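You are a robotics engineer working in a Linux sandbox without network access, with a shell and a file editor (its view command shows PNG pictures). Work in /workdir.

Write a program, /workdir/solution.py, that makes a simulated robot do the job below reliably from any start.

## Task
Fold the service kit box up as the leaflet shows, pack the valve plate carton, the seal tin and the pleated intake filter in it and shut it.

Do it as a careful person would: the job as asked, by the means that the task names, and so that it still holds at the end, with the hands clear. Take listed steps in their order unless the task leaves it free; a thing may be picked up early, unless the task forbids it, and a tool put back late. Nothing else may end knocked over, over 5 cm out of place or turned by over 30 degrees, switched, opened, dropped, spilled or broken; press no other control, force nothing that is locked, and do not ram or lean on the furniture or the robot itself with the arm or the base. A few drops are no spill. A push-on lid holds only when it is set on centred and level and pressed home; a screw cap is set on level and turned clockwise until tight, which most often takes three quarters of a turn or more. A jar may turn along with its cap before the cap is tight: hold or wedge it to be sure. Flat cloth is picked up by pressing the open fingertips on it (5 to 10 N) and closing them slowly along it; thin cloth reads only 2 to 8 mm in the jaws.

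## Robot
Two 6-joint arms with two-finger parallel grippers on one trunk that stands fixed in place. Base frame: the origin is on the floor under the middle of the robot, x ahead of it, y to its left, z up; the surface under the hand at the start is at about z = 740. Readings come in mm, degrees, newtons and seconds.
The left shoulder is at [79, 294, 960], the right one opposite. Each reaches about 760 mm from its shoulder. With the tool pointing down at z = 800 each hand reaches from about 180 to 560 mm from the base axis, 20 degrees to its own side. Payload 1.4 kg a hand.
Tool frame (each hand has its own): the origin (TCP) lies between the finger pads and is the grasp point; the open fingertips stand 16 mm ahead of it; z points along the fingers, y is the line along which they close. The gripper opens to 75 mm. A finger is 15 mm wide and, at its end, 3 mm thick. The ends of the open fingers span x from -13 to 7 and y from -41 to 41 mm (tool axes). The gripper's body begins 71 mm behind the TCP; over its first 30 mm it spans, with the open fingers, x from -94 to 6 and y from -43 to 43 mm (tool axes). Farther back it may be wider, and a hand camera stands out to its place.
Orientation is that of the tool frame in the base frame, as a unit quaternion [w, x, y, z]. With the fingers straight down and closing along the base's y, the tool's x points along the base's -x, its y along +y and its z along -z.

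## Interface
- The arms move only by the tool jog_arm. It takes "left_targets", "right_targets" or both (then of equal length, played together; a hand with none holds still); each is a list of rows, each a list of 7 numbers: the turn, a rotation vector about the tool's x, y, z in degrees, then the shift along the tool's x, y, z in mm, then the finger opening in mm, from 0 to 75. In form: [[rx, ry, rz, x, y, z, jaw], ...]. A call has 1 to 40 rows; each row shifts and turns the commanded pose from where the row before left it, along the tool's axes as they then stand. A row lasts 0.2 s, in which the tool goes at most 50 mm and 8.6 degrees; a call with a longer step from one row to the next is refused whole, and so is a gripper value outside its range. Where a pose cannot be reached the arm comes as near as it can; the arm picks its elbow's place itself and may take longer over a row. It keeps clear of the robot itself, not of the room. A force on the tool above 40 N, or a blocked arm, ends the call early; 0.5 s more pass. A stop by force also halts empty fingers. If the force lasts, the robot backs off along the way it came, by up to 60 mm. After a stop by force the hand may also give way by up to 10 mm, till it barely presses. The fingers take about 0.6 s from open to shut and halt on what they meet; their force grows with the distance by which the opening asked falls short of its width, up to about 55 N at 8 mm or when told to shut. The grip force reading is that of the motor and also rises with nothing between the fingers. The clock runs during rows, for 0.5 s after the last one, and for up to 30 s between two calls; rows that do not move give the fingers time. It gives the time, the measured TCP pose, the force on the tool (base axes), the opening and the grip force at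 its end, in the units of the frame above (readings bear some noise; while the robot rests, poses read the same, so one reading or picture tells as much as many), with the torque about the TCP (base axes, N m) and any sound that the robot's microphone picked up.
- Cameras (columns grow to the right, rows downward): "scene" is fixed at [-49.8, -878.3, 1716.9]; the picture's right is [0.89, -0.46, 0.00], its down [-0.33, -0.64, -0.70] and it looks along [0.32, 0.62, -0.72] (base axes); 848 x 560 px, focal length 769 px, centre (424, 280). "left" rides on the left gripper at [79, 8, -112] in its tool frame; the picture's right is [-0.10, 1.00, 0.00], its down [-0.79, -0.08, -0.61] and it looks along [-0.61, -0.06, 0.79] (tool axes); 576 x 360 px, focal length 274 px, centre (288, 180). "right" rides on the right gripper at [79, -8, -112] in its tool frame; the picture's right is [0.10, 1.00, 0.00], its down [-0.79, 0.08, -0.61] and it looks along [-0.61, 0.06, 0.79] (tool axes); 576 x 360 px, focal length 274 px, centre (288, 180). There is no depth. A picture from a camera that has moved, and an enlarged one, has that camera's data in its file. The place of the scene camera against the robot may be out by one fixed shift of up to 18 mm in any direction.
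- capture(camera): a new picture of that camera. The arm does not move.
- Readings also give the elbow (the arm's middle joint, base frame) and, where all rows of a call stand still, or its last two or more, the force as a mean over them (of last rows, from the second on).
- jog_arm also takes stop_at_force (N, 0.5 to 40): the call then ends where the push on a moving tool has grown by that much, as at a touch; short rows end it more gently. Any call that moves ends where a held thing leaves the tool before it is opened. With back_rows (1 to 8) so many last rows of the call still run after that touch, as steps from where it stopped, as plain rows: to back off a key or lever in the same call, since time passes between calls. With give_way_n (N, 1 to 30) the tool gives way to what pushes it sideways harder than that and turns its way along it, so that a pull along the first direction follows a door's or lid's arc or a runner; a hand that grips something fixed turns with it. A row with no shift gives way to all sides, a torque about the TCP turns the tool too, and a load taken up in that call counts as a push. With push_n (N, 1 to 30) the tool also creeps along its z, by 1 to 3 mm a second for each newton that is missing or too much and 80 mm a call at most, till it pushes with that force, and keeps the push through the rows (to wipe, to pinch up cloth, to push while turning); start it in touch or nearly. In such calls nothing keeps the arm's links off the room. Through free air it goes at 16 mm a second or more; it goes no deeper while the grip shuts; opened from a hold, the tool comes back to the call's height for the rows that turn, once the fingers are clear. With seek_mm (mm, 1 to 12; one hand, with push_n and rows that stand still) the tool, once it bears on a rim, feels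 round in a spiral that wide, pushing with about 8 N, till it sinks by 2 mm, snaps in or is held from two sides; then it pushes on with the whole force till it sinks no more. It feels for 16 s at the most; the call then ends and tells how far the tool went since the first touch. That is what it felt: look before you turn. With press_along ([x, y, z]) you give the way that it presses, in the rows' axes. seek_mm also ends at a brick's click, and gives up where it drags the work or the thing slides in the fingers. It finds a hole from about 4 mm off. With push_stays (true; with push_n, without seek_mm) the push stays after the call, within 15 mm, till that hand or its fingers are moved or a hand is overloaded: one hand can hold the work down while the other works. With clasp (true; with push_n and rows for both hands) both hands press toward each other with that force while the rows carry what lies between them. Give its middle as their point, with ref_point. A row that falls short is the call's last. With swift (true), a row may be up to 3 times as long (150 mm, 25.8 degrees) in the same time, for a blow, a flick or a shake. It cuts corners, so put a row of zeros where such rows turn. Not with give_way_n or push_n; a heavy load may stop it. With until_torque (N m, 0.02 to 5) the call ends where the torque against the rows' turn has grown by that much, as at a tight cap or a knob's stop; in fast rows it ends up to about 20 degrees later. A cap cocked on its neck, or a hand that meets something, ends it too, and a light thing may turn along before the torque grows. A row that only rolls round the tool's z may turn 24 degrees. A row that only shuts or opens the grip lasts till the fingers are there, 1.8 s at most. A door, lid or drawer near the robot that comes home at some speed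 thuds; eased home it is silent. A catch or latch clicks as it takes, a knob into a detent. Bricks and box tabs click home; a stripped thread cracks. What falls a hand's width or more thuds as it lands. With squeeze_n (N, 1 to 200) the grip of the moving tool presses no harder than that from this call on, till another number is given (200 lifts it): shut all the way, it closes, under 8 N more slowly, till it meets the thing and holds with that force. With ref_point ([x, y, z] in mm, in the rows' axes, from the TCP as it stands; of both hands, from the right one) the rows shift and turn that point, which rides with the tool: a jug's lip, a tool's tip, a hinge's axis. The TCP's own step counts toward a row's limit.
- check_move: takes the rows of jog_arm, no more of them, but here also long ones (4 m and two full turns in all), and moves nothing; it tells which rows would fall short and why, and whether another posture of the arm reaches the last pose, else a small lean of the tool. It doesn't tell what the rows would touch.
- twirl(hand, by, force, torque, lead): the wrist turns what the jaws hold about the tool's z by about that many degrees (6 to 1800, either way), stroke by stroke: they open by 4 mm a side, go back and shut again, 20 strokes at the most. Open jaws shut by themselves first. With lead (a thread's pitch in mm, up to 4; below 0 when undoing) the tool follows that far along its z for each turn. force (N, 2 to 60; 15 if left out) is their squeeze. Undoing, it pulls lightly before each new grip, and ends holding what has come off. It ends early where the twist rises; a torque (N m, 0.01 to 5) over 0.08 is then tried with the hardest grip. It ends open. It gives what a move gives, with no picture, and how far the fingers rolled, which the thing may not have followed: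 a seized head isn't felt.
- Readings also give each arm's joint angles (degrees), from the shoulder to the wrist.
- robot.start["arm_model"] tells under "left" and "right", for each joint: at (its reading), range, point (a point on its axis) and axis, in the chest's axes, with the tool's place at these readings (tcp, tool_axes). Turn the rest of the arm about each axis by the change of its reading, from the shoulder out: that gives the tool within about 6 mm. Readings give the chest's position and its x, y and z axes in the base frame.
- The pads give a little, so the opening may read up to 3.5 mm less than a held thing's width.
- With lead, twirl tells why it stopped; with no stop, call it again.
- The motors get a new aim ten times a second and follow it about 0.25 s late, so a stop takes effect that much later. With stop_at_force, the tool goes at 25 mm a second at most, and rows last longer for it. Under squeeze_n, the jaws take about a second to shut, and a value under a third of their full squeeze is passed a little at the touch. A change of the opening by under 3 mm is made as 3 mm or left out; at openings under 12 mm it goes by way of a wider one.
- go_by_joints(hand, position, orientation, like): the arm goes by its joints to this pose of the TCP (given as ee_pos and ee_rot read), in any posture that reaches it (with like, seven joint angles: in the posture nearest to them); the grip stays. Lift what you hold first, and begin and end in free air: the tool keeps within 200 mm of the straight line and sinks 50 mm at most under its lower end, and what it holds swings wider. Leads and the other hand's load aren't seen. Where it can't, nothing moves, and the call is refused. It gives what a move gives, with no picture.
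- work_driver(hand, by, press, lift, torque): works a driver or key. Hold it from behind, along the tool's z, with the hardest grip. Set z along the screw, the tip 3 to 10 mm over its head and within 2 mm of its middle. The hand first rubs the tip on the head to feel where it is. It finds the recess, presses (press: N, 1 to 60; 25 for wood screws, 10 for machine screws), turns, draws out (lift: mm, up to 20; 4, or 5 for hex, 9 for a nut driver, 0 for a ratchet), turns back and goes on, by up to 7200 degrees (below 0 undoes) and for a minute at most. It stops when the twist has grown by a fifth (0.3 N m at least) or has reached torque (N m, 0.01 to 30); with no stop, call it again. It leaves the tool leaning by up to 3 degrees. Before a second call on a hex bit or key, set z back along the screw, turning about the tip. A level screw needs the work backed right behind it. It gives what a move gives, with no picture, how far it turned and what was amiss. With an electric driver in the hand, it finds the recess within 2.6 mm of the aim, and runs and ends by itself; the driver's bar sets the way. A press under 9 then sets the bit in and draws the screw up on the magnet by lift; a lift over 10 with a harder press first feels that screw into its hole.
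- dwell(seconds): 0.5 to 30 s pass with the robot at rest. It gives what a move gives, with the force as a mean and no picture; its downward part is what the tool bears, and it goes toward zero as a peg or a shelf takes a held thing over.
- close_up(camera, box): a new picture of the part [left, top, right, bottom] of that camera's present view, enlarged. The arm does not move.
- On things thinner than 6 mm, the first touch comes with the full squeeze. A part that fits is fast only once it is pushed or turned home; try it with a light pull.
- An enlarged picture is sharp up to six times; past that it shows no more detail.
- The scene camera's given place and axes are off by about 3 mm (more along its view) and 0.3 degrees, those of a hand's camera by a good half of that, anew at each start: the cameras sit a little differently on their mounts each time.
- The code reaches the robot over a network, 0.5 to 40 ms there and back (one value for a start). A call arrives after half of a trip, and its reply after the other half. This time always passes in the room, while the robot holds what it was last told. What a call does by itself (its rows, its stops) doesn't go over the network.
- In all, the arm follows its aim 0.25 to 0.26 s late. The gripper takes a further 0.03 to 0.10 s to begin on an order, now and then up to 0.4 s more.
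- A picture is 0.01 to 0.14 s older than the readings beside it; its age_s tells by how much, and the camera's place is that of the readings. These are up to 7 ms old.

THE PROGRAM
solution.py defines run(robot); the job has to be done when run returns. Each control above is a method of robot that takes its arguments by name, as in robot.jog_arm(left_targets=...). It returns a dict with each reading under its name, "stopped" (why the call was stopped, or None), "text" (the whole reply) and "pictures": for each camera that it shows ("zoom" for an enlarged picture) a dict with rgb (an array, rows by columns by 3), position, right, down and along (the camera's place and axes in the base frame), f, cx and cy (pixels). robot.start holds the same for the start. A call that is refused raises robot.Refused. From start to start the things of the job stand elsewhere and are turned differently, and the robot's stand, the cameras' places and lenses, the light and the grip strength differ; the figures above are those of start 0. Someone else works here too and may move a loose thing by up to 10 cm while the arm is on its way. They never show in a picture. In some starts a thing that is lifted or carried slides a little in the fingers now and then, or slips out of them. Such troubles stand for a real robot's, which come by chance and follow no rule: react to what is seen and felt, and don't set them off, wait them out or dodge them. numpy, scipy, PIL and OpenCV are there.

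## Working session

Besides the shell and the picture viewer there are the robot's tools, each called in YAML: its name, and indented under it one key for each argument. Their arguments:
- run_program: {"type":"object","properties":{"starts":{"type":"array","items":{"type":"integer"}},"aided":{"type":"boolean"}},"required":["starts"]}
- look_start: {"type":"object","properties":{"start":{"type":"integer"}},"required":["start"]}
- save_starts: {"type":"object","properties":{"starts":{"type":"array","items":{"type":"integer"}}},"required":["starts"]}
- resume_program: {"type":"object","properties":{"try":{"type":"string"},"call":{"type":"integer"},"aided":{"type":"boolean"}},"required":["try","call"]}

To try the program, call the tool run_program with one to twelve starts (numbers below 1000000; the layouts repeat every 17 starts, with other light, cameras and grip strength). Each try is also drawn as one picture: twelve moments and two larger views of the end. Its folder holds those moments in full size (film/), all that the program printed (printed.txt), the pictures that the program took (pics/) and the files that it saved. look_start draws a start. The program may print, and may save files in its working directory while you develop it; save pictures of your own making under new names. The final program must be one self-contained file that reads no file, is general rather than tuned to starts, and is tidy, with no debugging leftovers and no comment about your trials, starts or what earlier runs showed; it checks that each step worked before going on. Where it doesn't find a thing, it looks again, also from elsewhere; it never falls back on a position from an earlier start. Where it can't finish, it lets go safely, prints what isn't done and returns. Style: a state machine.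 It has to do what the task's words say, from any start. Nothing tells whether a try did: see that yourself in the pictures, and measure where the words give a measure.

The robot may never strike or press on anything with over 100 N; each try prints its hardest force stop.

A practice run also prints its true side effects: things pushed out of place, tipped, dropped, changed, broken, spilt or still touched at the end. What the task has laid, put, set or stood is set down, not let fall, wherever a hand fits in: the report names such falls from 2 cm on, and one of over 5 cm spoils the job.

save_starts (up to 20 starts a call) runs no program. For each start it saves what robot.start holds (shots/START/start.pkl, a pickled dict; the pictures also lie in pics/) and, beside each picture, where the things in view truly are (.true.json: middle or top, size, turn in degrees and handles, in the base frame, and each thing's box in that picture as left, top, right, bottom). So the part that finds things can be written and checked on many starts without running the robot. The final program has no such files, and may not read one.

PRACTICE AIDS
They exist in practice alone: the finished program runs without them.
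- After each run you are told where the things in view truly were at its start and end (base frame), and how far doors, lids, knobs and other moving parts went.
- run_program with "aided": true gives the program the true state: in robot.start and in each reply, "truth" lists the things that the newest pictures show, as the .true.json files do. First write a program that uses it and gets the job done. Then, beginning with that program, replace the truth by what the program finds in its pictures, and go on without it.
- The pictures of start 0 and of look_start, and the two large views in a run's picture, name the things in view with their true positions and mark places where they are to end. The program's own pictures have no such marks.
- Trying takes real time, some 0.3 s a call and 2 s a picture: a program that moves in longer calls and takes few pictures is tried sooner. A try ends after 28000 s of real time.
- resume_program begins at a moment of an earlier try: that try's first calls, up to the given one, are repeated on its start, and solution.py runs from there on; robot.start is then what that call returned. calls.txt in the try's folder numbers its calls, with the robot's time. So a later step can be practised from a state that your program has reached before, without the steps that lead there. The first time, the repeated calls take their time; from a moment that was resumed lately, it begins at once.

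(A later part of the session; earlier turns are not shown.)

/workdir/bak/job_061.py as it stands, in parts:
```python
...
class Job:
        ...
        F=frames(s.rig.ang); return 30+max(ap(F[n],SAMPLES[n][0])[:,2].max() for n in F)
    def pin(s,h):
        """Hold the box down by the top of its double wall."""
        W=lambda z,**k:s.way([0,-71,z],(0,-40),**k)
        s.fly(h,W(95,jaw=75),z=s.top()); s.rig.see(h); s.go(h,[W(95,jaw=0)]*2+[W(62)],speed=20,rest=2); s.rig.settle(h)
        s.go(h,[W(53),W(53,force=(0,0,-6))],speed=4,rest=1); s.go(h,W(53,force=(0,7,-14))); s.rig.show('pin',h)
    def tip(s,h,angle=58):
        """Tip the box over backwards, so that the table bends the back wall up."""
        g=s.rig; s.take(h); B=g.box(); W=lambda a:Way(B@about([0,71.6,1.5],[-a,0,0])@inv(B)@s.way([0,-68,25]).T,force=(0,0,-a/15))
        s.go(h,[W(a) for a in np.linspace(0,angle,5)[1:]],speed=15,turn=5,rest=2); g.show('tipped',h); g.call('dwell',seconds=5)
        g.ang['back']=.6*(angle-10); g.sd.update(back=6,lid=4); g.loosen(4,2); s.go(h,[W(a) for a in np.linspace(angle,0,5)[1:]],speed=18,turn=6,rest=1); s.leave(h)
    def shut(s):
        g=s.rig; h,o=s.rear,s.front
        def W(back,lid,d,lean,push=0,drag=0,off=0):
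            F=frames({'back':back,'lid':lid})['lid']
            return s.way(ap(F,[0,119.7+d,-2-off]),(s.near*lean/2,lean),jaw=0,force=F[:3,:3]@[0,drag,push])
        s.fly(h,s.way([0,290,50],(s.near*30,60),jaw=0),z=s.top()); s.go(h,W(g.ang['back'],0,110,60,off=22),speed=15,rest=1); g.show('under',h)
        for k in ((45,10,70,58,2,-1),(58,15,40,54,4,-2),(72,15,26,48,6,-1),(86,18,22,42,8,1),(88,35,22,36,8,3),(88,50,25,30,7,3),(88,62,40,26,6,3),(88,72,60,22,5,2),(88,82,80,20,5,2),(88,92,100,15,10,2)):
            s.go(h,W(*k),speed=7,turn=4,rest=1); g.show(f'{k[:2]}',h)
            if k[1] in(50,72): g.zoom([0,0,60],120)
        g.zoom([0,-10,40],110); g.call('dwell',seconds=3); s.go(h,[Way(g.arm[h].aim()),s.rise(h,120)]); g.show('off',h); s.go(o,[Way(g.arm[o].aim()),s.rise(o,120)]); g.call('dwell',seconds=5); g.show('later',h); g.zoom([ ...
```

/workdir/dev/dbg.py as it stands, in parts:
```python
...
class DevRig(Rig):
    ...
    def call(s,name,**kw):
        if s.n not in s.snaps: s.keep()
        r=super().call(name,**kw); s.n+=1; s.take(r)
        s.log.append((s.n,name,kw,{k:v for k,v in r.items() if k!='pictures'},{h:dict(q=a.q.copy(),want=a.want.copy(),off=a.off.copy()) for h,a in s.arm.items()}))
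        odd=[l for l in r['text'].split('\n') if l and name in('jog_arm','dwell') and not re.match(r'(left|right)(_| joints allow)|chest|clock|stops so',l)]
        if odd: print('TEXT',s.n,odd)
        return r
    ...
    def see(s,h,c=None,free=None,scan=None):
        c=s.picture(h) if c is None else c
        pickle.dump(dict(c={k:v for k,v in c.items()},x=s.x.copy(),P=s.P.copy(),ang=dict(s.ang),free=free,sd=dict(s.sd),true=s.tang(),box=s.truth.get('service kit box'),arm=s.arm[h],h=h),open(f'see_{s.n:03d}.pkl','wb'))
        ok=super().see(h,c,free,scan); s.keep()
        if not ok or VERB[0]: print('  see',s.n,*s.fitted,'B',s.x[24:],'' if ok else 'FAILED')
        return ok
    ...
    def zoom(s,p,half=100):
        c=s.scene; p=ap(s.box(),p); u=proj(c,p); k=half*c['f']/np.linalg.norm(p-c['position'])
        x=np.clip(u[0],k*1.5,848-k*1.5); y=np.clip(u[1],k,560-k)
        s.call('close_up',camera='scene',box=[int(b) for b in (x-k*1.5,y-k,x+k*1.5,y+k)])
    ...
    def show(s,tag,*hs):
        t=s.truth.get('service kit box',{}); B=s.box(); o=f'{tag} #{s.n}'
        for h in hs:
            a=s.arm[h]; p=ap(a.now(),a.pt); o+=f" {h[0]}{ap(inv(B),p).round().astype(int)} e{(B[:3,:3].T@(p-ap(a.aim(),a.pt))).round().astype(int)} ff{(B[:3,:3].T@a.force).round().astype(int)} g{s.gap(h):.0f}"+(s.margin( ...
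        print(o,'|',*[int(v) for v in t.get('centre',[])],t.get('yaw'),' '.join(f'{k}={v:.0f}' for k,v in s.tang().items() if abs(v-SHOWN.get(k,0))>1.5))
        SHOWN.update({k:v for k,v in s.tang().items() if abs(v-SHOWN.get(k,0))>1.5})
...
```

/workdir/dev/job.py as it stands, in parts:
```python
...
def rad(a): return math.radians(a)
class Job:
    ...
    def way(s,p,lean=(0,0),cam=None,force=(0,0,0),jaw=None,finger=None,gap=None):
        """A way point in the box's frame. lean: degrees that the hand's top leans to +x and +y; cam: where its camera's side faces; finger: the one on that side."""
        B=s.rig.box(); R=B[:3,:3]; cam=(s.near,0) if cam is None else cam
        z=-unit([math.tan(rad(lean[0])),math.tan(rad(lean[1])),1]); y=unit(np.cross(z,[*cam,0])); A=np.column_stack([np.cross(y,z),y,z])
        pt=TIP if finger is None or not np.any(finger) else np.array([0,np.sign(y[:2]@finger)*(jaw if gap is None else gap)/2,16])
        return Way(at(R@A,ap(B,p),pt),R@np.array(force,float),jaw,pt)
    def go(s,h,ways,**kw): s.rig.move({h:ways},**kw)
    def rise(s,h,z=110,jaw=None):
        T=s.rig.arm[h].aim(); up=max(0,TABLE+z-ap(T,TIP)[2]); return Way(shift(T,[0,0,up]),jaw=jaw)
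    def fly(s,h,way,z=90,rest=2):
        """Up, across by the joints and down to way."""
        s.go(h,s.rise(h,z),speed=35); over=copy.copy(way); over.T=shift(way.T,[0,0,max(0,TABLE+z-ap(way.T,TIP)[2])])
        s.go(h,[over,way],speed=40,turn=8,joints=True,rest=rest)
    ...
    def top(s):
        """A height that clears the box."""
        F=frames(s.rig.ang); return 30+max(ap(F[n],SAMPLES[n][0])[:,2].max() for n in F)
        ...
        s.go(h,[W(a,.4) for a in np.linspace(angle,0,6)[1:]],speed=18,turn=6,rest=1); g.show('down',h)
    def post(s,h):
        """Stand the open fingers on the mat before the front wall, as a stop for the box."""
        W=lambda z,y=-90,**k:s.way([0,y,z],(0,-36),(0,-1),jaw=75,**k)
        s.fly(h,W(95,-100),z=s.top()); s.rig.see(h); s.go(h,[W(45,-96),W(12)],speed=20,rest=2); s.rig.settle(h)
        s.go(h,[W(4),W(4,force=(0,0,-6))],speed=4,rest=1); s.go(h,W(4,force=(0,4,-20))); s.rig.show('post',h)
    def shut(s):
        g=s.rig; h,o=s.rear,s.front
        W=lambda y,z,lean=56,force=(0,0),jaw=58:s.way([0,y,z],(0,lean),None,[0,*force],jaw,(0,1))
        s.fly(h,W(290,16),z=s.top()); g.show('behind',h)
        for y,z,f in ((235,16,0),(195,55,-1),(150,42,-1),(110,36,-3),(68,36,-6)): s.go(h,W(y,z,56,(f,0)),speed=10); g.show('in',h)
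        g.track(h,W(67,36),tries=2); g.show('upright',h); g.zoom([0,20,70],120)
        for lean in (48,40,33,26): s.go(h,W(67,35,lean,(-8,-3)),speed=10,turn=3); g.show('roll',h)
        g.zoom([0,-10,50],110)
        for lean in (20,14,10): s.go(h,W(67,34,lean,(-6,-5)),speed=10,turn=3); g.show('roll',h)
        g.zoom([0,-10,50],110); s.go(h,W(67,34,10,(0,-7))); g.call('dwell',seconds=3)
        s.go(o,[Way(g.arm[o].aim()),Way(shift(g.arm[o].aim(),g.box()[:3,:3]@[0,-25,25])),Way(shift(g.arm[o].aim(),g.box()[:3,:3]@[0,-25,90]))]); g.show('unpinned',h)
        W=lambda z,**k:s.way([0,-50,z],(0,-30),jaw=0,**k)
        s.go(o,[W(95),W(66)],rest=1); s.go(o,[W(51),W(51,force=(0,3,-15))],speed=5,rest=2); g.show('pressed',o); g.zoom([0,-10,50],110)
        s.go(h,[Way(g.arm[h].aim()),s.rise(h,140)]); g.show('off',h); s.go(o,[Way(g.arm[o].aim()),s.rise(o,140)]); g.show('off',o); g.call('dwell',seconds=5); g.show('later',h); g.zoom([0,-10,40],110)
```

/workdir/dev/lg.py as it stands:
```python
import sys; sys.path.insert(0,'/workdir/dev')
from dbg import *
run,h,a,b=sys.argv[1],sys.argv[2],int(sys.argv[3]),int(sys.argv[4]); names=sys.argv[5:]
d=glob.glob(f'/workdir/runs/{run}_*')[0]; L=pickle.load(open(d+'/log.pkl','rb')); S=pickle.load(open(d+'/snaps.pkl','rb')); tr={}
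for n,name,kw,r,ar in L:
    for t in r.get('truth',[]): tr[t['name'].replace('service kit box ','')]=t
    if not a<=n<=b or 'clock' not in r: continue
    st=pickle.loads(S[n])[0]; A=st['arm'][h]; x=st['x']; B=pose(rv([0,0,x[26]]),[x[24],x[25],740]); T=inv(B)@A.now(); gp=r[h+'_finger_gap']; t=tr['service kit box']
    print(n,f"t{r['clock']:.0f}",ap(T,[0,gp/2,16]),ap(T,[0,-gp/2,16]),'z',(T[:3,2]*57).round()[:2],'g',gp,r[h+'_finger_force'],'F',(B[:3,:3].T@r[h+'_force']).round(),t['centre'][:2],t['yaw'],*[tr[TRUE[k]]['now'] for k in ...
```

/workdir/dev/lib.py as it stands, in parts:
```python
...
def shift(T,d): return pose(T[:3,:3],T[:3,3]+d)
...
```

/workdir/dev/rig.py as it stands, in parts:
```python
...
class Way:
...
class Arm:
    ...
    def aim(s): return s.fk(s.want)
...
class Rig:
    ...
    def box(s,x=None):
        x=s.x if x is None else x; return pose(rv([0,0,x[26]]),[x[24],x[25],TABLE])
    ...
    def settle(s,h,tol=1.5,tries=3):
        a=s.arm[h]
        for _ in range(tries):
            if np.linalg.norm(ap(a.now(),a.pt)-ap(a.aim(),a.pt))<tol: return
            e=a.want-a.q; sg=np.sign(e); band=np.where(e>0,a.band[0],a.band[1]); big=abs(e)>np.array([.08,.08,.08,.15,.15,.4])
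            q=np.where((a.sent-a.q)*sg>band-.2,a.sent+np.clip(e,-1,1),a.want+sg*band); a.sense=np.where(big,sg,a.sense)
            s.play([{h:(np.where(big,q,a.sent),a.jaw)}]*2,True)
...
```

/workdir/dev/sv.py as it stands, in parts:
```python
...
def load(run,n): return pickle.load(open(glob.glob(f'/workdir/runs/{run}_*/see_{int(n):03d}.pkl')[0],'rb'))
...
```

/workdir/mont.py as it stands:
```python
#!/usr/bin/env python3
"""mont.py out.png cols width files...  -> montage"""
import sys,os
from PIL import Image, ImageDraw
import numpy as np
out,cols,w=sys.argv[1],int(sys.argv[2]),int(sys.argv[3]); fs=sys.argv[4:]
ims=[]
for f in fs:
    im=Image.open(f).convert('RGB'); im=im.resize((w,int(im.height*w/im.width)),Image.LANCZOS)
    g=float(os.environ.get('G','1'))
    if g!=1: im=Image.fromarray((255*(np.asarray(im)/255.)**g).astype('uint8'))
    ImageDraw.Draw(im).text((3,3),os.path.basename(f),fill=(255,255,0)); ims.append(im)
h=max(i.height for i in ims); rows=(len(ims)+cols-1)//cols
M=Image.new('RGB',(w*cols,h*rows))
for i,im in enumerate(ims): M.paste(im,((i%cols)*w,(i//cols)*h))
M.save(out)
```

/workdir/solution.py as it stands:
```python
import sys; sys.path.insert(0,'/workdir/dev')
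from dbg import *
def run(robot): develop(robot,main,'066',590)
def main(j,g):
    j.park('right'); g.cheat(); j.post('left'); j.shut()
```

```bash
cd /workdir; python mont.py v/m.png 2 848 $(ls runs/067_start6/pics/*zoom.png) runs/067_start6/film/11*; python dev/lg.py 067 right 608 623 back lid flap bear+ | cut -c1-200
```

```text
608 t873 [-1.8 32.  91.7] [-2.  62.1 43.3] z [  0. -48.] g 57.0 0.0 F [-6.  5. -3.] [399.0, -18.0] -180.0 90.6 35.7 101.5 90.1
609 t873 [-1.7 31.3 91.2] [-2.1 61.4 42.8] z [  0. -48.] g 57.0 0.2 F [-6.  6. -2.] [399.0, -18.0] -180.0 90.6 36.8 101.5 90.1
610 t874 [-1.7 30.3 89.9] [-2.4 60.3 41.5] z [  0. -48.] g 57.0 0.0 F [-6.  5.  0.] [399.0, -18.0] -180.0 90.5 38.7 101.5 90.1
612 t875 [-1.6 28.1 87. ] [-2.1 63.1 42.5] z [  0. -45.] g 56.7 0.1 F [ 2. 10. -1.] [399.0, -18.0] -180.0 90.7 41.9 101.5 93.4
613 t876 [-1.3 27.9 84.5] [-1.1 68.7 45.5] z [  0. -39.] g 56.4 0.1 F [ 4. 16.  2.] [399.0, -17.0] -180.0 91.3 41.4 100.4 108.4
614 t878 [-1.3 28.9 79.5] [-0.8 74.7 46.6] z [  0. -33.] g 56.4 0.0 F [ 3. 18.  5.] [399.0, -15.0] -180.0 91.4 41.8 95.7 111.3
615 t879 [-1.2 28.8 78.4] [-0.3 80.3 51.4] z [  1. -26.] g 58.2 0.1 F [ 7. 21. 13.] [399.0, -14.0] -179.0 91.4 41.8 95.3 112.5
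617 t880 [-0.7 29.7 77.7] [ 0.1 84.  56.6] z [  1. -21.] g 58.2 0.1 F [ 6. 20. 16.] [399.0, -14.0] -179.0 91.4 41.8 95.2 112.5
618 t882 [-0.8 30.1 77.9] [-0.  86.4 63.2] z [  1. -14.] g 58.2 0.0 F [ 6. 20. 19.] [399.0, -14.0] -179.0 91.4 41.8 95.1 112.5
619 t882 [-1.2 30.4 78. ] [-0.5 87.6 67.5] z [  1. -10.] g 58.2 0.1 F [ 6. 19. 20.] [399.0, -14.0] -179.0 91.4 41.8 95.0 112.5
621 t883 [-0.7 33.1 77. ] [-0.  90.8 67.6] z [ 2. -9.] g 58.5 0.1 F [ 4. 14. 22.] [399.0, -14.0] -179.0 91.4 41.9 94.8 111.8
622 t887 [-0.8 33.1 76.9] [ 0.  90.9 67.6] z [ 2. -9.] g 58.5 0.0 F [ 4. 13. 24.] [399.0, -14.0] -179.0 91.4 41.9 94.7 111.4
623 t890 [-1.1 19.6 51.2] [-0.6 78.  41.8] z [ 1. -9.] g 59.1 0.0 F [-1.  1.  3.] [399.0, -14.0] -180.0 91.1 86.7 14.6 105.4
```

View /workdir/v/m.png

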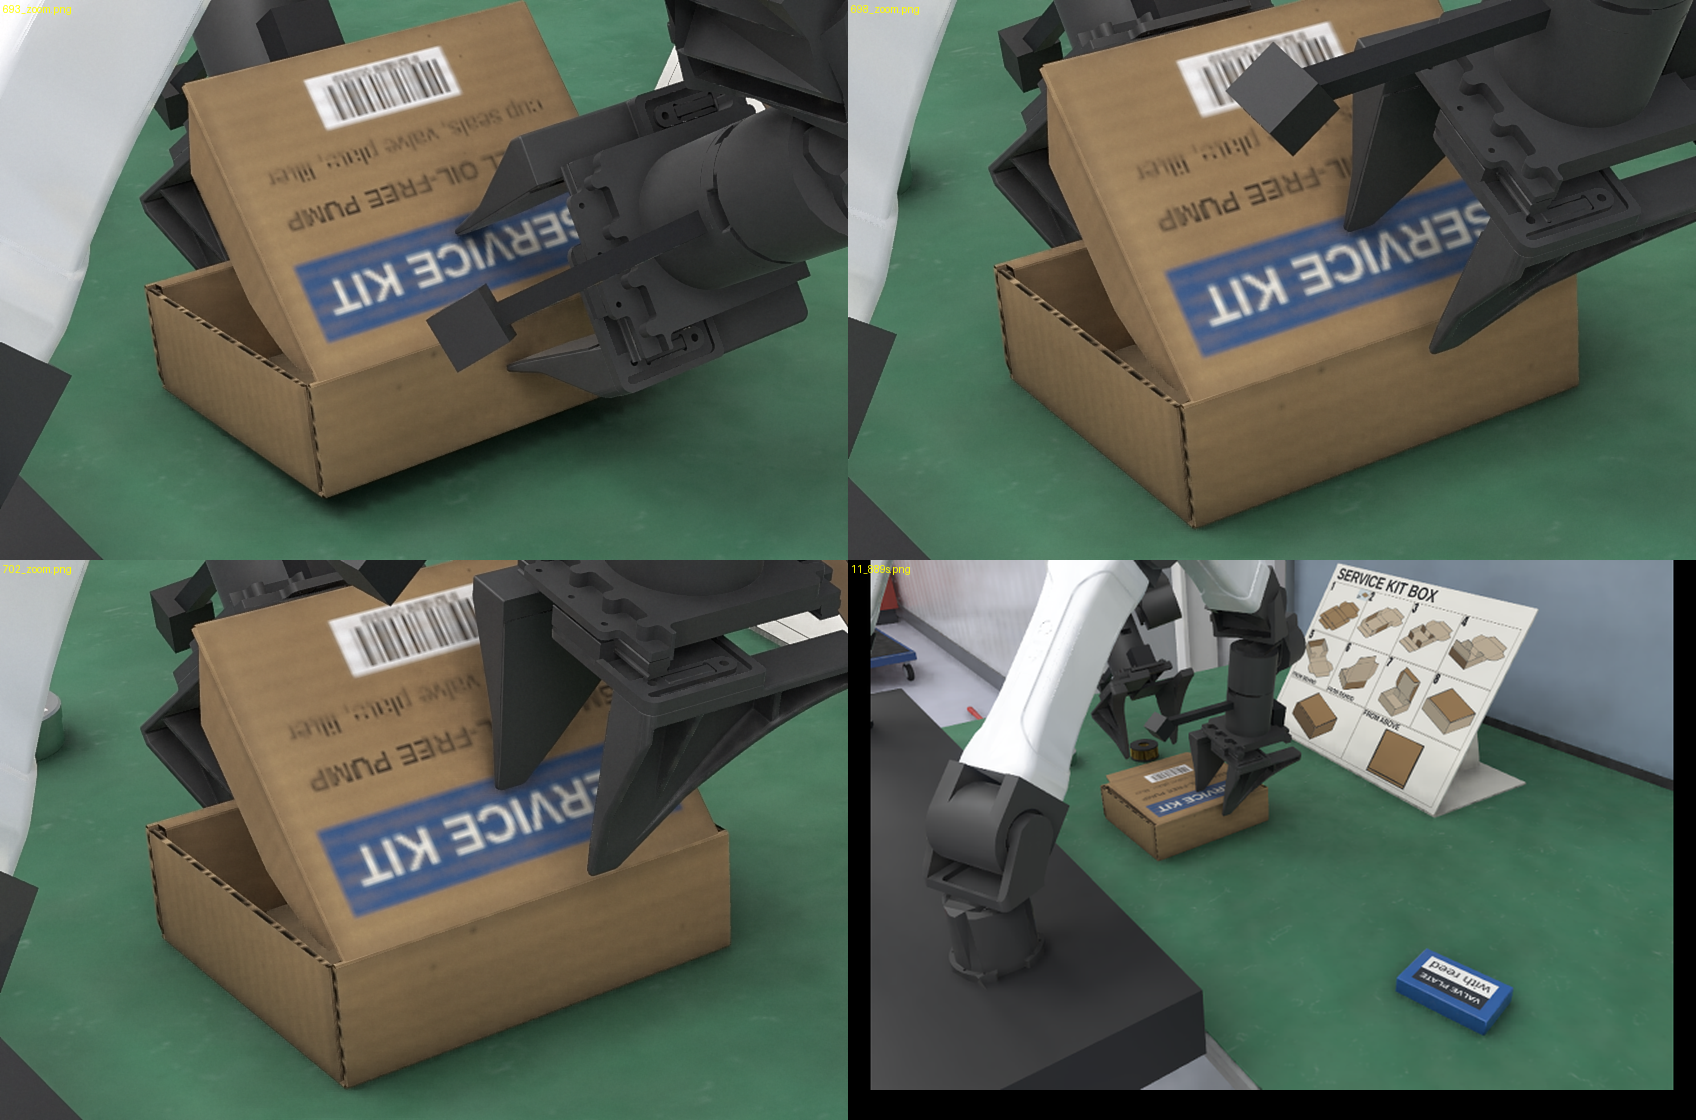

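```bash
cd /workdir
python - <<'E'
s=open('dev/job.py').read()
i=s.index("    def post(s,h")
s=s[:i]+'''    def post(s,h):
        """Stand the open fingers on the mat before the front wall, as a stop for the box."""
        W=lambda z,y=-85,**k:s.way([0,y,z],(0,-43),(0,-1),jaw=75,**k)
        s.fly(h,W(95,-100),z=s.top()); s.rig.see(h); s.go(h,[W(45,-98),W(12)],speed=20,rest=2); s.rig.settle(h)
        s.go(h,[W(4),W(4,force=(0,0,-6))],speed=4,rest=1); s.go(h,W(4,force=(0,4,-18))); s.rig.show('post',h)
    def shut(s):
        g=s.rig; h,o=s.rear,s.front; R=g.box()[:3,:3]
        W=lambda y,z,lean=56,force=(0,0),jaw=58:s.way([0,y,z],(0,lean),None,[0,*force],jaw,(0,1))
        s.fly(h,W(290,16),z=s.top()); g.show('behind',h)
        for y,z,f in ((235,16,0),(195,55,-1),(150,42,-1),(110,36,-3),(72,34,-5)): s.go(h,W(y,z,56,(f,-1)),speed=10); g.show('in',h)
        def W(lean,force): w=s.way([0,72-58*math.cos(rad(lean)),34+58*math.sin(rad(lean))],(0,lean),None,[0,*force],58,(0,-1)); return w
        s.go(h,W(52,(-2,-3)),turn=3); g.show('upright',h)
        T=g.arm[o].aim(); s.go(o,[Way(T),Way(shift(T,R@[0,-30,15])),Way(shift(T,R@[0,-60,80]))],speed=15); g.show('unpinned',h)
        for lean in (44,36,28): s.go(h,W(lean,(-2,-5)),speed=10,turn=3); g.show('roll',h)
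        g.zoom([0,-10,50],110)
        for lean in (21,15): s.go(h,W(lean,(-1,-6)),speed=10,turn=3); g.show('roll',h)
        g.zoom([0,-10,50],110); s.go(h,W(13,(0,-9))); g.call('dwell',seconds=3); g.show('down',h)
        W=lambda z,**k:s.way([0,-50,z],(0,-30),jaw=0,**k)
        s.go(o,[W(105),W(66)],rest=1,joints=True); s.go(o,[W(51),W(51,force=(0,3,-15))],speed=5,rest=2); g.show('pressed',o); g.zoom([0,-10,50],110)
        s.go(h,[Way(g.arm[h].aim()),s.rise(h,140)]); g.show('off',h); s.go(o,[Way(g.arm[o].aim()),s.rise(o,140)]); g.show('off',o); g.call('dwell',seconds=5); g.show('later',h); g.zoom([0,-10,40],110)
'''
open('dev/job.py','w').write(s)
E
python dev/dry.py 6
```

```text
dry time 56 calls 625
```

resume_program:
  try: "066_start6"
  call: 590
  aided: true

```text
start 6: the program ran to its end; ended at 903 s after 36 calls; force stops 0; side effects: kit box lid is still touched; picture: runs/068_start6/film.png
truly, at the start (base frame, mm): service kit box middle [384.0, -87.0, 741.0], turned 168.0 degrees; valve plate carton middle [414.0, -471.0, 749.0], turned 103.0 degrees; service kit box inside top [383.0, -89.0, 743.0], turned 168.0 degrees; seal tin middle [338.0, 272.0, 750.0], turned 96.0 degrees; pleated intake filter middle [457.0, 211.0, 751.0], turned 125.0 degrees; service kit box lid middle [345.0, -270.0, 741.0], turned to 0.0 degrees (shut 90.0, open 0.0); service kit box back wall middle [364.0, -181.0, 741.0], turned to -0.0 degrees (shut 90.0, open 0.0); service kit box right front ear middle [295.0, 31.0, 741.0], turned to -0.0 degrees (shut 90.0, open 0.0); service kit box right lid wing middle [247.0, -252.0, 741.0], turned to 0.0 degrees (shut 90.0, open 0.0); service kit box right back ear middle [256.0, -158.0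, 741.0], turned to 0.0 degrees (shut 90.0, open 0.0); service kit box inner wall middle [414.0, 60.0, 741.0], turned to 0.0 degrees (shut 90.0, open 0.0); service kit box wall top middle [409.0, 33.0, 741.0], turned to -0.0 degrees (shut 90.0, open 0.0); service kit box lid flap middle [328.0, -354.0, 741.0], turned to 0.0 degrees (shut 90.0, open 0.0); service kit box left lid wing middle [443.0, -293.0, 741.0], turned to 0.0 degrees (shut 90.0, open 0.0); service kit box front wall middle [403.0, 7.0, 741.0], turned to -0.0 degrees (shut 90.0, open 0.0); service kit box left back ear middle [472.0, -203.0, 741.0], turned to 0.0 degrees (shut 90.0, open 0.0)
truly, at the end (base frame, mm): service kit box middle [396.0, 83.0, 742.0], turned -178.0 degrees; valve plate carton middle [414.0, -471.0, 749.0], turned 103.0 degrees; service kit box inside top [396.0, 81.0, 743.0], turned -178.0 degrees; seal tin middle [338.0, 272.0, 750.0], turned 96.0 degrees; pleated intake filter middle [457.0, 211.0, 751.0], turned 125.0 degrees; service kit box lid flap middle [400.0, -21.0, 914.0], turned to 101.5 degrees (shut 90.0, open 0.0); service kit box lid middle [400.0, -26.0, 849.0], turned to 17.3 degrees (shut 90.0, open 0.0); service kit box left lid wing middle [479.0, -7.0, 855.0], turned to 98.6 degrees (shut 90.0, open 0.0); service kit box right lid wing middle [320.0, -13.0, 855.0], turned to 98.7 degrees (shut 90.0, open 0.0); service kit box back wall middle [399.0, 0.0, 763.0], turned to 60.2 degrees (shut 90.0, open 0.0); service kit box left back ear middle [458.0, 17.0, 766.0], turned to 89.6 degrees (shut 90.0, open 0.0); service kit box right back ear middle [338.0, 12.0, 766.0], turned to 88.9 degrees (shut 90.0, open 0.0); service kit box wall top middle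 [393.0, 152.0, 790.0], turned to 84.8 degrees (shut 90.0, open 0.0); service kit box left side middle [482.0, 86.0, 766.0], turned to 89.5 degrees (shut 90.0, open 0.0); service kit box right side middle [309.0, 80.0, 766.0], turned to 89.0 degrees (shut 90.0, open 0.0); service kit box inner wall middle [393.0, 148.0, 766.0], turned to 94.3 degrees (shut 90.0, open 0.0)
truly, parts that move: service kit box lid turns from 90 (shut) to 0 (open) degrees: 0 at the start, -0.4 to 34.7 on the way, 17.3 at the end; service kit box back wall turns from 90 (shut) to 0 (open) degrees: -0 at the start, -0 to 90.7 on the way, 60.2 at the end; service kit box right front ear turns from 90 (shut) to 0 (open) degrees: -0 at the start, -0 to -0 on the way, -0 at the end; service kit box right lid wing turns from 90 (shut) to 0 (open) degrees: 0 at the start, 0 to 98.8 on the way, 98.7 at the end; service kit box right back ear turns from 90 (shut) to 0 (open) degrees: 0 at the start, 0 to 94.4 on the way, 88.9 at the end; service kit box inner wall turns from 90 (shut) to 0 (open) degrees: 0 at the start, 0 to 94.5 on the way, 94.3 at the end; service kit box wall top turns from 90 (shut) to 0 (open) degrees: -0 at the start, -0 to 84.8 on the way, 84.8 at the end; service kit box lid flap turns from 90 (shut) to 0 (open) degrees: 0 at the start, 0 to 101.6 on the way, 101.5 at the end
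post #601 l[  3 -86  -2] e[ 3 -1 -6] ff[  0   4 -18] g74 | 401 -25 741 -179.0 front=89 top=85 inner=94 back=28 flap=102 side+=89 side-=90 fear+=90 fear-=90 bear+=88 bear-=89 wing+=99 wing-=99
behind #603 r[  4 292  13] e[ 4  2 -3] ff[0 0 0] g57 | 401 -25 741 -179.0 
in #604 r[  3 240  10] e[ 3  5 -6] ff[ 0  0 -1] g57 | 401 -25 741 -179.0 
in #605 r[  0 198  51] e[ 0  3 -4] ff[ 0 -1 -1] g57 | 399 -16 743 -178.0 back=42 lid=2
in #606 r[  2 154  37] e[ 2  4 -5] ff[ 0 -1 -1] g57 | 399 -16 744 -179.0 back=50
in #607 r[  1 113  33] e[ 1  3 -3] ff[ 0 -3 -1] g57 | 398 -18 745 -180.0 back=74 lid=4
in #608 r[-3 77 35] e[-3  5  1] ff[ 0 -5 -1] g57 | 398 -20 749 -180.0 back=91 lid=29 bear+=92 bear-=92
upright #609 r[-4 47 72] e[-4 11 -8] ff[ 0 -2 -3] g57 | 398 -18 744 -180.0 lid=35 bear+=94 bear-=94
unpinned #610 r[-2 40 70] e[-2  4 -9] ff[ 0 -2 -3] g57 | 396 46 742 -179.0 back=55 lid=15 bear+=89 bear-=90
roll #611 r[ 1 36 56] e[  1   6 -18] ff[ 0 -2 -5] g57 | 395 53 741 -179.0 back=51
roll #612 r[ 1 30 51] e[  1   5 -17] ff[ 0 -2 -5] g57 | 395 54 741 -179.0 back=56
roll #613 r[ 0 24 46] e[  0   3 -15] ff[ 0 -2 -5] g57 | 396 67 741 -178.0 
roll #615 r[ 1 27 38] e[  1   9 -17] ff[ 0 -1 -6] g57 | 396 70 741 -178.0 
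roll #616 r[ 1 24 33] e[  1   8 -16] ff[ 0 -1 -6] g57 | 396 78 741 -178.0 back=58
down #619 r[ 7 37 18] e[  7  21 -29] ff[ 0  0 -9] g57 | 396 78 741 -178.0 back=54
pressed #621 l[ 18 -72   6] e[ 18 -22 -45] ff[  0   3 -15] g0 | 396 80 741 -178.0 
off #623 r[ -9  47 139] e[-9  3 -1] ff[0 0 0] g57 | 397 83 741 -177.0 back=61 lid=18
off #624 l[ -3 -49 132] e[-3  1 -8] ff[0 0 0] g0 | 396 83 742 -178.0 
later #625 r[ -5  48 141] e[-5  5  1] ff[0 0 0] g57 | 396 83 742 -178.0
```

```bash
cd /workdir
python - <<'E'
s=open('dev/job.py').read()
i=s.index("    def post(s,h")
s=s[:i]+'''    def post(s,h):
        """Stand one finger on the mat, so that the other one stops the front wall near its top."""
        W=lambda z,y=-102,jaw=50,**k:s.way([0,y,z],(0,-55),jaw=jaw,finger=(0,-1),**k)
        s.fly(h,W(70,-135,75),z=s.top()); s.rig.see(h); s.go(h,[W(30,-125),W(10,-108)],speed=20,rest=2); s.rig.settle(h)
        s.go(h,[W(2),W(2,force=(0,0,-6))],speed=4,rest=1); s.go(h,W(2,force=(0,3,-14))); s.rig.show('post',h)
    def shut(s):
        g=s.rig; h,o=s.rear,s.front; R=g.box()[:3,:3]
        W=lambda y,z,lean=56,force=(0,0),jaw=58:s.way([0,y,z],(0,lean),None,[0,*force],jaw,(0,1))
        s.fly(h,W(290,16),z=s.top()); g.show('behind',h)
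        for y,z,f in ((235,18,0),(195,55,-1),(150,42,-1),(110,36,-3),(72,34,-5)): s.go(h,W(y,z,56,(f,-1)),speed=10); g.show('in',h)
        for lean in (48,40,33,26): s.go(h,W(72,34,lean,(-6,-3)),speed=10,turn=3); g.show('roll',h)
        g.zoom([0,-10,50],110)
        for lean in (20,14): s.go(h,W(72,34,lean,(-5,-6)),speed=10,turn=3); g.show('roll',h)
        g.zoom([0,-10,50],110); s.go(h,W(72,34,12,(-3,-9))); g.call('dwell',seconds=3); g.show('down',h)
        s.go(h,W(72,34,12,(0,-9)))
        T=g.arm[o].aim(); s.go(o,[Way(T),Way(shift(T,R@[0,-20,15])),Way(shift(T,R@[0,-20,90]))],speed=15); g.show('unpinned',h)
        W=lambda z,**k:s.way([0,-50,z],(0,-30),jaw=0,**k)
        s.go(o,[W(105),W(66)],rest=1,joints=True); s.go(o,[W(51),W(51,force=(0,3,-15))],speed=5,rest=2); g.show('pressed',o); g.zoom([0,-10,50],110)
        s.go(h,[Way(g.arm[h].aim()),s.rise(h,140)]); g.show('off',h); s.go(o,[Way(g.arm[o].aim()),s.rise(o,140)]); g.show('off',o); g.call('dwell',seconds=5); g.show('later',h); g.zoom([0,-10,40],110)
'''
open('dev/job.py','w').write(s)
E
python dev/dry.py 6
```

```text
dry time 53 calls 626
```

resume_program:
  try: "066_start6"
  call: 590
  aided: true

```text
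start 6: the program ran to its end; ended at 899 s after 36 calls; force stops 0; side effects: kit box lid is still touched; picture: runs/069_start6/film.png
truly, at the start (base frame, mm): service kit box middle [384.0, -87.0, 741.0], turned 168.0 degrees; valve plate carton middle [414.0, -471.0, 749.0], turned 103.0 degrees; service kit box inside top [383.0, -89.0, 743.0], turned 168.0 degrees; seal tin middle [338.0, 272.0, 750.0], turned 96.0 degrees; pleated intake filter middle [457.0, 211.0, 751.0], turned 125.0 degrees; service kit box lid middle [345.0, -270.0, 741.0], turned to 0.0 degrees (shut 90.0, open 0.0); service kit box back wall middle [364.0, -181.0, 741.0], turned to -0.0 degrees (shut 90.0, open 0.0); service kit box right front ear middle [295.0, 31.0, 741.0], turned to -0.0 degrees (shut 90.0, open 0.0); service kit box right lid wing middle [247.0, -252.0, 741.0], turned to 0.0 degrees (shut 90.0, open 0.0); service kit box right back ear middle [256.0, -158.0, 741.0], turned to 0.0 degrees (shut 90.0, open 0.0); service kit box inner wall middle [414.0, 60.0, 741.0], turned to 0.0 degrees (shut 90.0, open 0.0); service kit box wall top middle [409.0, 33.0, 741.0], turned to -0.0 degrees (shut 90.0, open 0.0); service kit box lid flap middle [328.0, -354.0, 741.0], turned to 0.0 degrees (shut 90.0, open 0.0); service kit box left lid wing middle [443.0, -293.0, 741.0], turned to 0.0 degrees (shut 90.0, open 0.0); service kit box front wall middle [403.0, 7.0, 741.0], turned to -0.0 degrees (shut 90.0, open 0.0); service kit box left back ear middle [472.0, -203.0, 741.0], turned to 0.0 degrees (shut 90.0, open 0.0)
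truly, at the end (base frame, mm): service kit box middle [374.0, 112.0, 742.0], turned -175.0 degrees; valve plate carton middle [414.0, -471.0, 749.0], turned 103.0 degrees; service kit box inside top [374.0, 110.0, 743.0], turned -175.0 degrees; seal tin middle [338.0, 272.0, 750.0], turned 96.0 degrees; pleated intake filter middle [458.0, 218.0, 751.0], turned 125.0 degrees; service kit box lid flap middle [385.0, -18.0, 909.0], turned to 101.5 degrees (shut 90.0, open 0.0); service kit box lid middle [385.0, -9.0, 845.0], turned to 2.6 degrees (shut 90.0, open 0.0); service kit box left lid wing middle [462.0, 13.0, 855.0], turned to 98.7 degrees (shut 90.0, open 0.0); service kit box right lid wing middle [304.0, -1.0, 855.0], turned to 98.7 degrees (shut 90.0, open 0.0); service kit box back wall middle [381.0, 30.0, 763.0], turned to 62.5 degrees (shut 90.0, open 0.0); service kit box left back ear middle [440.0, 48.0, 766.0], turned to 87.5 degrees (shut 90.0, open 0.0); service kit box right back ear middle [320.0, 39.0, 766.0], turned to 89.2 degrees (shut 90.0, open 0.0); service kit box left side middle [461.0, 120.0, 766.0], turned to 89.3 degrees (shut 90.0, open 0.0); service kit box wall top middle [368.0, 180.0, 790.0], turned to 84.9 degrees (shut 90.0, open 0.0); service kit box right side middle [287.0, 105.0, 766.0], turned to 88.9 degrees (shut 90.0, open 0.0); service kit box inner wall middle [368.0, 177.0, 766.0], turned to 94.2 degrees (shut 90.0, open 0.0)
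truly, parts that move: service kit box lid turns from 90 (shut) to 0 (open) degrees: 0 at the start, -0.4 to 13.5 on the way, 2.6 at the end; service kit box back wall turns from 90 (shut) to 0 (open) degrees: -0 at the start, -0 to 91.4 on the way, 62.5 at the end; service kit box right front ear turns from 90 (shut) to 0 (open) degrees: -0 at the start, -0 to -0 on the way, -0 at the end; service kit box right lid wing turns from 90 (shut) to 0 (open) degrees: 0 at the start, 0 to 98.8 on the way, 98.7 at the end; service kit box right back ear turns from 90 (shut) to 0 (open) degrees: 0 at the start, 0 to 113.1 on the way, 89.2 at the end; service kit box inner wall turns from 90 (shut) to 0 (open) degrees: 0 at the start, 0 to 94.5 on the way, 94.2 at the end; service kit box wall top turns from 90 (shut) to 0 (open) degrees: -0 at the start, -0 to 84.9 on the way, 84.9 at the end; service kit box lid flap turns from 90 (shut) to 0 (open) degrees: 0 at the start, 0 to 101.6 on the way, 101.5 at the end
post #600 l[  -1 -104   -3] e[-1 -2 -5] ff[  0   3 -14] g49 | 401 -25 741 -179.0 front=89 top=85 inner=94 back=28 flap=102 side+=89 side-=90 fear+=90 fear-=90 bear+=88 bear-=89 wing+=99 wing-=99
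behind #602 r[  4 291  12] e[ 4  1 -4] ff[0 0 0] g57 | 401 -25 741 -179.0 
in #603 r[  2 239  13] e[ 2  4 -5] ff[ 0  0 -1] g57 | 401 -25 741 -179.0 
in #604 r[  1 199  49] e[ 1  4 -6] ff[ 0 -1 -1] g57 | 400 -22 742 -179.0 back=44 lid=2
in #605 r[  2 156  37] e[ 2  6 -5] ff[ 0 -1 -1] g57 | 400 -22 742 -179.0 back=55
in #606 r[ -1 111  34] e[-1  1 -2] ff[ 0 -3 -1] g57 | 401 -25 748 -179.0 back=77 lid=4
in #607 r[-9 88 37] e[-9 16  3] ff[ 0 -5 -1] g57 | 401 -28 761 -179.0 back=91 lid=1 bear+=94 bear-=94
roll #608 r[-31  89  46] e[-31  17  12] ff[ 0 -6 -3] g56 | 412 -29 764 -172.0 bear+=111 bear-=111
roll #609 r[-37 103  37] e[-37  31   3] ff[ 0 -6 -3] g58 | 415 -26 754 -169.0 bear+=113 bear-=113
roll #610 r[-42 108  34] e[-42  36   0] ff[ 0 -6 -3] g58 | 417 -23 748 -167.0 
roll #611 r[-43 113  27] e[-43  41  -7] ff[ 0 -6 -3] g58 | 417 -19 741 -166.0 
roll #613 r[-43 115  33] e[-43  43  -1] ff[ 0 -5 -6] g58 | 417 -19 741 -166.0 lid=5
roll #614 r[-42 117  39] e[-42  45   5] ff[ 0 -5 -6] g58 | 417 -19 741 -166.0 lid=11
down #617 r[-41 118  41] e[-41  46   7] ff[ 0 -3 -9] g58 | 417 -19 741 -166.0 lid=13
unpinned #619 r[-28  88  37] e[-28  16   3] ff[ 0  0 -9] g59 | 405 15 741 -168.0 lid=9 bear+=111 bear-=111
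pressed #621 l[ 15 -67  11] e[ 15 -17 -40] ff[  0   3 -15] g0 | 404 16 741 -168.0 bear+=109 bear-=109
off #623 r[ -9  44 140] e[-9  0  0] ff[0 0 0] g59 | 375 112 742 -174.0 back=63 lid=3 bear+=89 bear-=90
off #624 l[ -3 -48 133] e[-3  2 -7] ff[0 0 0] g0 | 374 112 741 -175.0 bear-=88
later #625 r[ -4  46 141] e[-4  3  1] ff[0 0 0] g59 | 374 112 742 -175.0
```

```bash
cd /workdir
python - <<'E'
s=open('dev/job.py').read()
i=s.index("    def post(s,h")
s=s[:i]+'''    def pin(s,h):
        """Hold the box down by the top of its double wall."""
        W=lambda z,y=-64,jaw=0,**k:s.way([0,y,z],(0,-42),jaw=jaw,**k)
        s.fly(h,W(85,-85,75),z=s.top()); s.rig.see(h); s.go(h,[W(85,-85)]*2+[W(66)],speed=20,rest=2); s.rig.settle(h)
        s.go(h,[W(53),W(53,force=(0,0,-6))],speed=4,rest=1); s.go(h,W(53,force=(0,3,-18))); s.rig.show('pin',h)
    def shut(s):
        g=s.rig; h,o=s.rear,s.front; R=g.box()[:3,:3]
        W=lambda y,z,lean=56,force=(0,0),jaw=58:s.way([0,y,z],(0,lean),None,[0,*force],jaw,(0,1))
        s.fly(h,W(290,18),z=s.top()); g.show('behind',h)
        for y,z,f in ((235,18,0),(195,55,-1),(150,44,-1),(110,38,-3),(72,36,-6)): s.go(h,W(y,z,56,(f,-1)),speed=10); g.show('in',h)
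        for lean in (48,40,33,26): s.go(h,W(72,35,lean,(-6,-3)),speed=10,turn=3); g.show('roll',h)
        g.zoom([0,-10,50],110); s.go(h,W(73,35,24,(-1,-5)))
        T=g.arm[o].aim(); s.go(o,[Way(T),Way(shift(T,R@[0,-25,25])),Way(shift(T,R@[0,-35,60]))],speed=15); g.show('unpinned',h)
        for lean in (18,12): s.go(h,W(73,34,lean,(-1,-7)),speed=10,turn=3); g.show('roll',h)
        g.zoom([0,-10,50],110); s.go(h,W(73,34,12,(0,-10))); g.call('dwell',seconds=3); g.show('down',h)
        W=lambda z,**k:s.way([0,-50,z],(0,-35),jaw=0,**k)
        s.go(o,[W(105),W(66)],rest=1); s.go(o,[W(52),W(52,force=(0,3,-15))],speed=5,rest=2); g.show('pressed',o); g.zoom([0,-10,50],110)
        s.go(h,[Way(g.arm[h].aim()),s.rise(h,140)]); g.show('off',h); s.go(o,[Way(g.arm[o].aim()),s.rise(o,140)]); g.show('off',o); g.call('dwell',seconds=5); g.show('later',h); g.zoom([0,-10,40],110)
'''
open('dev/job.py','w').write(s)
E
sed -i 's/j.post(/j.pin(/' solution.py; python dev/dry.py 6
```

```text
dry time 53 calls 626
```

resume_program:
  try: "066_start6"
  call: 590
  aided: true

```text
start 6: the program ran to its end; ended at 899 s after 36 calls; force stops 0; side effects: kit box lid is still touched; picture: runs/070_start6/film.png
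truly, at the start (base frame, mm): service kit box middle [384.0, -87.0, 741.0], turned 168.0 degrees; valve plate carton middle [414.0, -471.0, 749.0], turned 103.0 degrees; service kit box inside top [383.0, -89.0, 743.0], turned 168.0 degrees; seal tin middle [338.0, 272.0, 750.0], turned 96.0 degrees; pleated intake filter middle [457.0, 211.0, 751.0], turned 125.0 degrees; service kit box lid middle [345.0, -270.0, 741.0], turned to 0.0 degrees (shut 90.0, open 0.0); service kit box back wall middle [364.0, -181.0, 741.0], turned to -0.0 degrees (shut 90.0, open 0.0); service kit box right front ear middle [295.0, 31.0, 741.0], turned to -0.0 degrees (shut 90.0, open 0.0); service kit box right lid wing middle [247.0, -252.0, 741.0], turned to 0.0 degrees (shut 90.0, open 0.0); service kit box right back ear middle [256.0, -158.0, 741.0], turned to 0.0 degrees (shut 90.0, open 0.0); service kit box inner wall middle [414.0, 60.0, 741.0], turned to 0.0 degrees (shut 90.0, open 0.0); service kit box wall top middle [409.0, 33.0, 741.0], turned to -0.0 degrees (shut 90.0, open 0.0); service kit box lid flap middle [328.0, -354.0, 741.0], turned to 0.0 degrees (shut 90.0, open 0.0); service kit box left lid wing middle [443.0, -293.0, 741.0], turned to 0.0 degrees (shut 90.0, open 0.0); service kit box front wall middle [403.0, 7.0, 741.0], turned to -0.0 degrees (shut 90.0, open 0.0); service kit box left back ear middle [472.0, -203.0, 741.0], turned to 0.0 degrees (shut 90.0, open 0.0)
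truly, at the end (base frame, mm): service kit box middle [401.0, -25.0, 741.0], turned -180.0 degrees; valve plate carton middle [414.0, -471.0, 749.0], turned 103.0 degrees; service kit box inside top [401.0, -27.0, 743.0], turned -180.0 degrees; seal tin middle [338.0, 272.0, 750.0], turned 96.0 degrees; pleated intake filter middle [457.0, 211.0, 751.0], turned 125.0 degrees; service kit box lid flap middle [401.0, -22.0, 878.0], turned to 101.7 degrees (shut 90.0, open 0.0); service kit box lid middle [402.0, -75.0, 840.0], turned to 58.4 degrees (shut 90.0, open 0.0); service kit box wall top middle [401.0, 43.0, 790.0], turned to 84.8 degrees (shut 90.0, open 0.0); service kit box left lid wing middle [481.0, -58.0, 831.0], turned to 98.6 degrees (shut 90.0, open 0.0); service kit box right lid wing middle [322.0, -59.0, 831.0], turned to 98.7 degrees (shut 90.0, open 0.0); service kit box inner wall middle [401.0, 40.0, 766.0], turned to 94.3 degrees (shut 90.0, open 0.0); service kit box front wall middle [401.0, 47.0, 766.0], turned to 89.4 degrees (shut 90.0, open 0.0); service kit box back wall middle [402.0, -106.0, 764.0], turned to 68.3 degrees (shut 90.0, open 0.0); service kit box left back ear middle [461.0, -93.0, 766.0], turned to 88.8 degrees (shut 90.0, open 0.0); service kit box right back ear middle [342.0, -94.0, 766.0], turned to 88.8 degrees (shut 90.0, open 0.0); service kit box left side middle [488.0, -24.0, 766.0], turned to 89.6 degrees (shut 90.0, open 0.0)
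truly, parts that move: service kit box lid turns from 90 (shut) to 0 (open) degrees: 0 at the start, -0.4 to 93 on the way, 58.4 at the end; service kit box back wall turns from 90 (shut) to 0 (open) degrees: -0 at the start, -0 to 90.6 on the way, 68.3 at the end; service kit box right front ear turns from 90 (shut) to 0 (open) degrees: -0 at the start, -0 to -0 on the way, -0 at the end; service kit box right lid wing turns from 90 (shut) to 0 (open) degrees: 0 at the start, 0 to 98.8 on the way, 98.7 at the end; service kit box right back ear turns from 90 (shut) to 0 (open) degrees: 0 at the start, 0 to 90.2 on the way, 88.8 at the end; service kit box inner wall turns from 90 (shut) to 0 (open) degrees: 0 at the start, 0 to 94.5 on the way, 94.3 at the end; service kit box wall top turns from 90 (shut) to 0 (open) degrees: -0 at the start, -0 to 84.8 on the way, 84.8 at the end; service kit box lid flap turns from 90 (shut) to 0 (open) degrees: 0 at the start, 0 to 102.7 on the way, 101.7 at the end
pin #600 l[  3 -66  46] e[ 3 -2 -7] ff[  0   3 -18] g0 | 401 -25 741 -179.0 front=90 top=85 inner=94 back=28 flap=102 side+=89 side-=90 fear+=90 fear-=90 bear+=88 bear-=89 wing+=99 wing-=99
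behind #602 r[  2 292  16] e[ 2  2 -2] ff[0 0 0] g57 | 401 -25 741 -179.0 
in #603 r[  1 240  13] e[ 1  5 -5] ff[ 0  0 -1] g57 | 401 -26 741 -179.0 
in #604 r[  1 197  51] e[ 1  2 -4] ff[ 0 -1 -1] g57 | 401 -26 741 -179.0 back=46 lid=3
in #605 r[  1 154  39] e[ 1  4 -5] ff[ 0 -1 -1] g57 | 401 -26 741 -179.0 back=58
in #606 r[  1 110  35] e[ 1  0 -3] ff[ 0 -3 -1] g57 | 401 -26 741 -179.0 back=84 lid=5
in #607 r[-2 70 38] e[-2 -2  2] ff[ 0 -6 -1] g57 | 401 -26 744 -179.0 back=91 lid=41 bear+=90
roll #608 r[-2 70 35] e[-2 -2  0] ff[ 0 -6 -3] g57 | 401 -26 743 -179.0 lid=53
roll #609 r[-2 71 34] e[-2 -1 -1] ff[ 0 -6 -3] g57 | 401 -25 743 -179.0 lid=63
roll #610 r[-2 71 33] e[-2 -1 -2] ff[ 0 -6 -3] g57 | 401 -25 742 -179.0 lid=72
roll #611 r[-2 71 33] e[-2 -1 -2] ff[ 0 -6 -3] g57 | 401 -25 743 -179.0 lid=80
unpinned #614 r[-2 74 29] e[-2  1 -6] ff[ 0 -1 -5] g57 | 401 -25 741 -179.0 lid=85
roll #615 r[-2 76 27] e[-2  3 -7] ff[ 0 -1 -7] g57 | 401 -25 741 -179.0 lid=93
roll #616 r[-2 77 33] e[-2  4 -1] ff[ 0 -1 -7] g57 | 401 -25 741 -179.0 
down #619 r[-2 77 32] e[-2  4 -2] ff[  0   0 -10] g57 | 401 -25 741 -179.0 
pressed #621 l[  5 -53  39] e[  5  -3 -13] ff[  0   3 -15] g0 | 401 -25 741 -179.0 
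off #623 r[ -9  44 140] e[-9  0  0] ff[0 0 0] g57 | 401 -25 741 -179.0 
off #624 l[ -4 -49 135] e[-4  1 -5] ff[0 0 0] g0 | 401 -25 741 -180.0 back=68 lid=59
later #625 r[ -4  47 142] e[-4  2  2] ff[0 0 0] g57 | 401 -25 741 -180.0
```

```bash
cd /workdir; python mont.py v/m.png 2 848 $(ls runs/070_start6/pics/*zoom.png); python dev/lg.py 070 right 611 626 back lid flap bear+ wing+ | cut -c1-200; python - <<'E'
import pickle
L=pickle.load(open('/workdir/runs/070_start6/log.pkl','rb'))
print([l for l in L if l[0]==615][0][3]['text'])
E
```

```text
611 t876 [-2.3 19.6 59.5] [-2.3 70.4 33. ] z [ -0. -26.] g 57.3 1.6 F [ 7. 10.  3.] [401.0, -25.0] -179.0 90.5 79.6 101.5 90.2 98.8
613 t876 [-1.9 21.7 53.3] [-1.9 73.6 29.7] z [ -0. -24.] g 57.0 0.1 F [6. 3. 3.] [401.0, -25.0] -179.0 90.5 84.1 101.5 90.2 98.7
614 t879 [-1.8 21.8 52.3] [-1.6 73.8 29.1] z [ -0. -23.] g 57.0 0.3 F [7. 4. 4.] [401.0, -25.0] -179.0 90.5 85.2 101.5 90.2 98.7
615 t880 [-1.9 21.8 45.5] [-1.8 75.9 27.6] z [ -0. -18.] g 57.0 0.1 F [7. 6. 6.] [401.0, -25.0] -179.0 90.5 92.7 101.5 90.0 98.7
616 t881 [-2.2 20.6 45.3] [-2.  76.2 32.8] z [  0. -12.] g 57.0 0.0 F [6. 6. 7.] [401.0, -25.0] -179.0 90.5 92.7 101.5 90.1 98.7
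618 t882 [-2.3 21.3 44.4] [-2.  77.  32.3] z [  0. -12.] g 57.0 0.1 F [ 5.  6. 11.] [401.0, -25.0] -179.0 90.5 92.7 101.5 90.1 98.7
619 t886 [-2.3 21.2 44.5] [-2.  76.9 32.4] z [  0. -12.] g 57.0 0.1 F [ 6.  5. 10.] [401.0, -25.0] -179.0 90.5 92.8 101.5 90.1 98.7
620 t887 [-2.3 21.2 44.4] [-2.  76.9 32.4] z [  0. -12.] g 57.0 0.1 F [ 6.  6. 10.] [401.0, -25.0] -179.0 90.5 92.8 101.8 90.1 98.7
621 t890 [-2.5 21.2 44.3] [-2.2 76.9 32.3] z [  0. -12.] g 57.0 0.0 F [ 5.  5. 10.] [401.0, -25.0] -179.0 90.5 92.8 102.2 90.0 98.7
623 t892 [ -8.6  16.5 146.7] [ -8.5  72.1 134.1] z [ -2. -13.] g 57.0 0.1 F [-0.  1. -3.] [401.0, -25.0] -179.0 90.4 93.0 102.7 90.0 98.7
624 t894 [ -3.9  19.2 147.1] [ -3.5  75.  135.2] z [ -1. -12.] g 57.0 0.0 F [-1.  1. -3.] [401.0, -25.0] -180.0 68.2 58.6 101.7 88.7 98.7
625 t899 [ -4.   18.9 147.8] [ -3.7  74.6 135.7] z [ -1. -12.] g 57.0 0.1 F [ 0.  1. -2.] [401.0, -25.0] -180.0 68.3 58.4 101.7 88.8 98.7
clock: 880.2
left_ee_pos: [396.8, 84.1, 866.2]
left_ee_rot: [0.002, -0.017, 0.927, -0.375]
left_force: [-0.8, -0.9, -4.0]
left_torque: [0.07, -0.04, 0.03]
left_finger_gap: 0.0
left_finger_force: 44.3
left_joint angles: [14.6, 30.8, 0.0, 103.9, 30.3, 48.1, 22.4]
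left_elbow: [210.3, 261.0, 1186.9]
right_ee_pos: [405.4, -73.6, 792.3]
right_ee_rot: [0.026, -0.06, 0.984, 0.163]
right_force: [-7.2, -6.1, 6.0]
right_torque: [0.21, -0.05, 0.09]
right_finger_gap: 57.0
right_finger_force: 0.1
right_joint angles: [24.8, 41.6, 0.0, 93.8, 34.8, 73.7, 19.2]
right_elbow: [236.9, -217.8, 1158.0]
right joints allow a turn about the tool's z of: [100.0, -140.0]
chest position: [-0.1, -0.0, 959.9]
chest axes: [[1.0, 0.0, 0.0001], [0.0, 1.0, 0.0], [-0.0001, 0.0, 1.0]]
stops so far: 2, the hardest at 40 N
```

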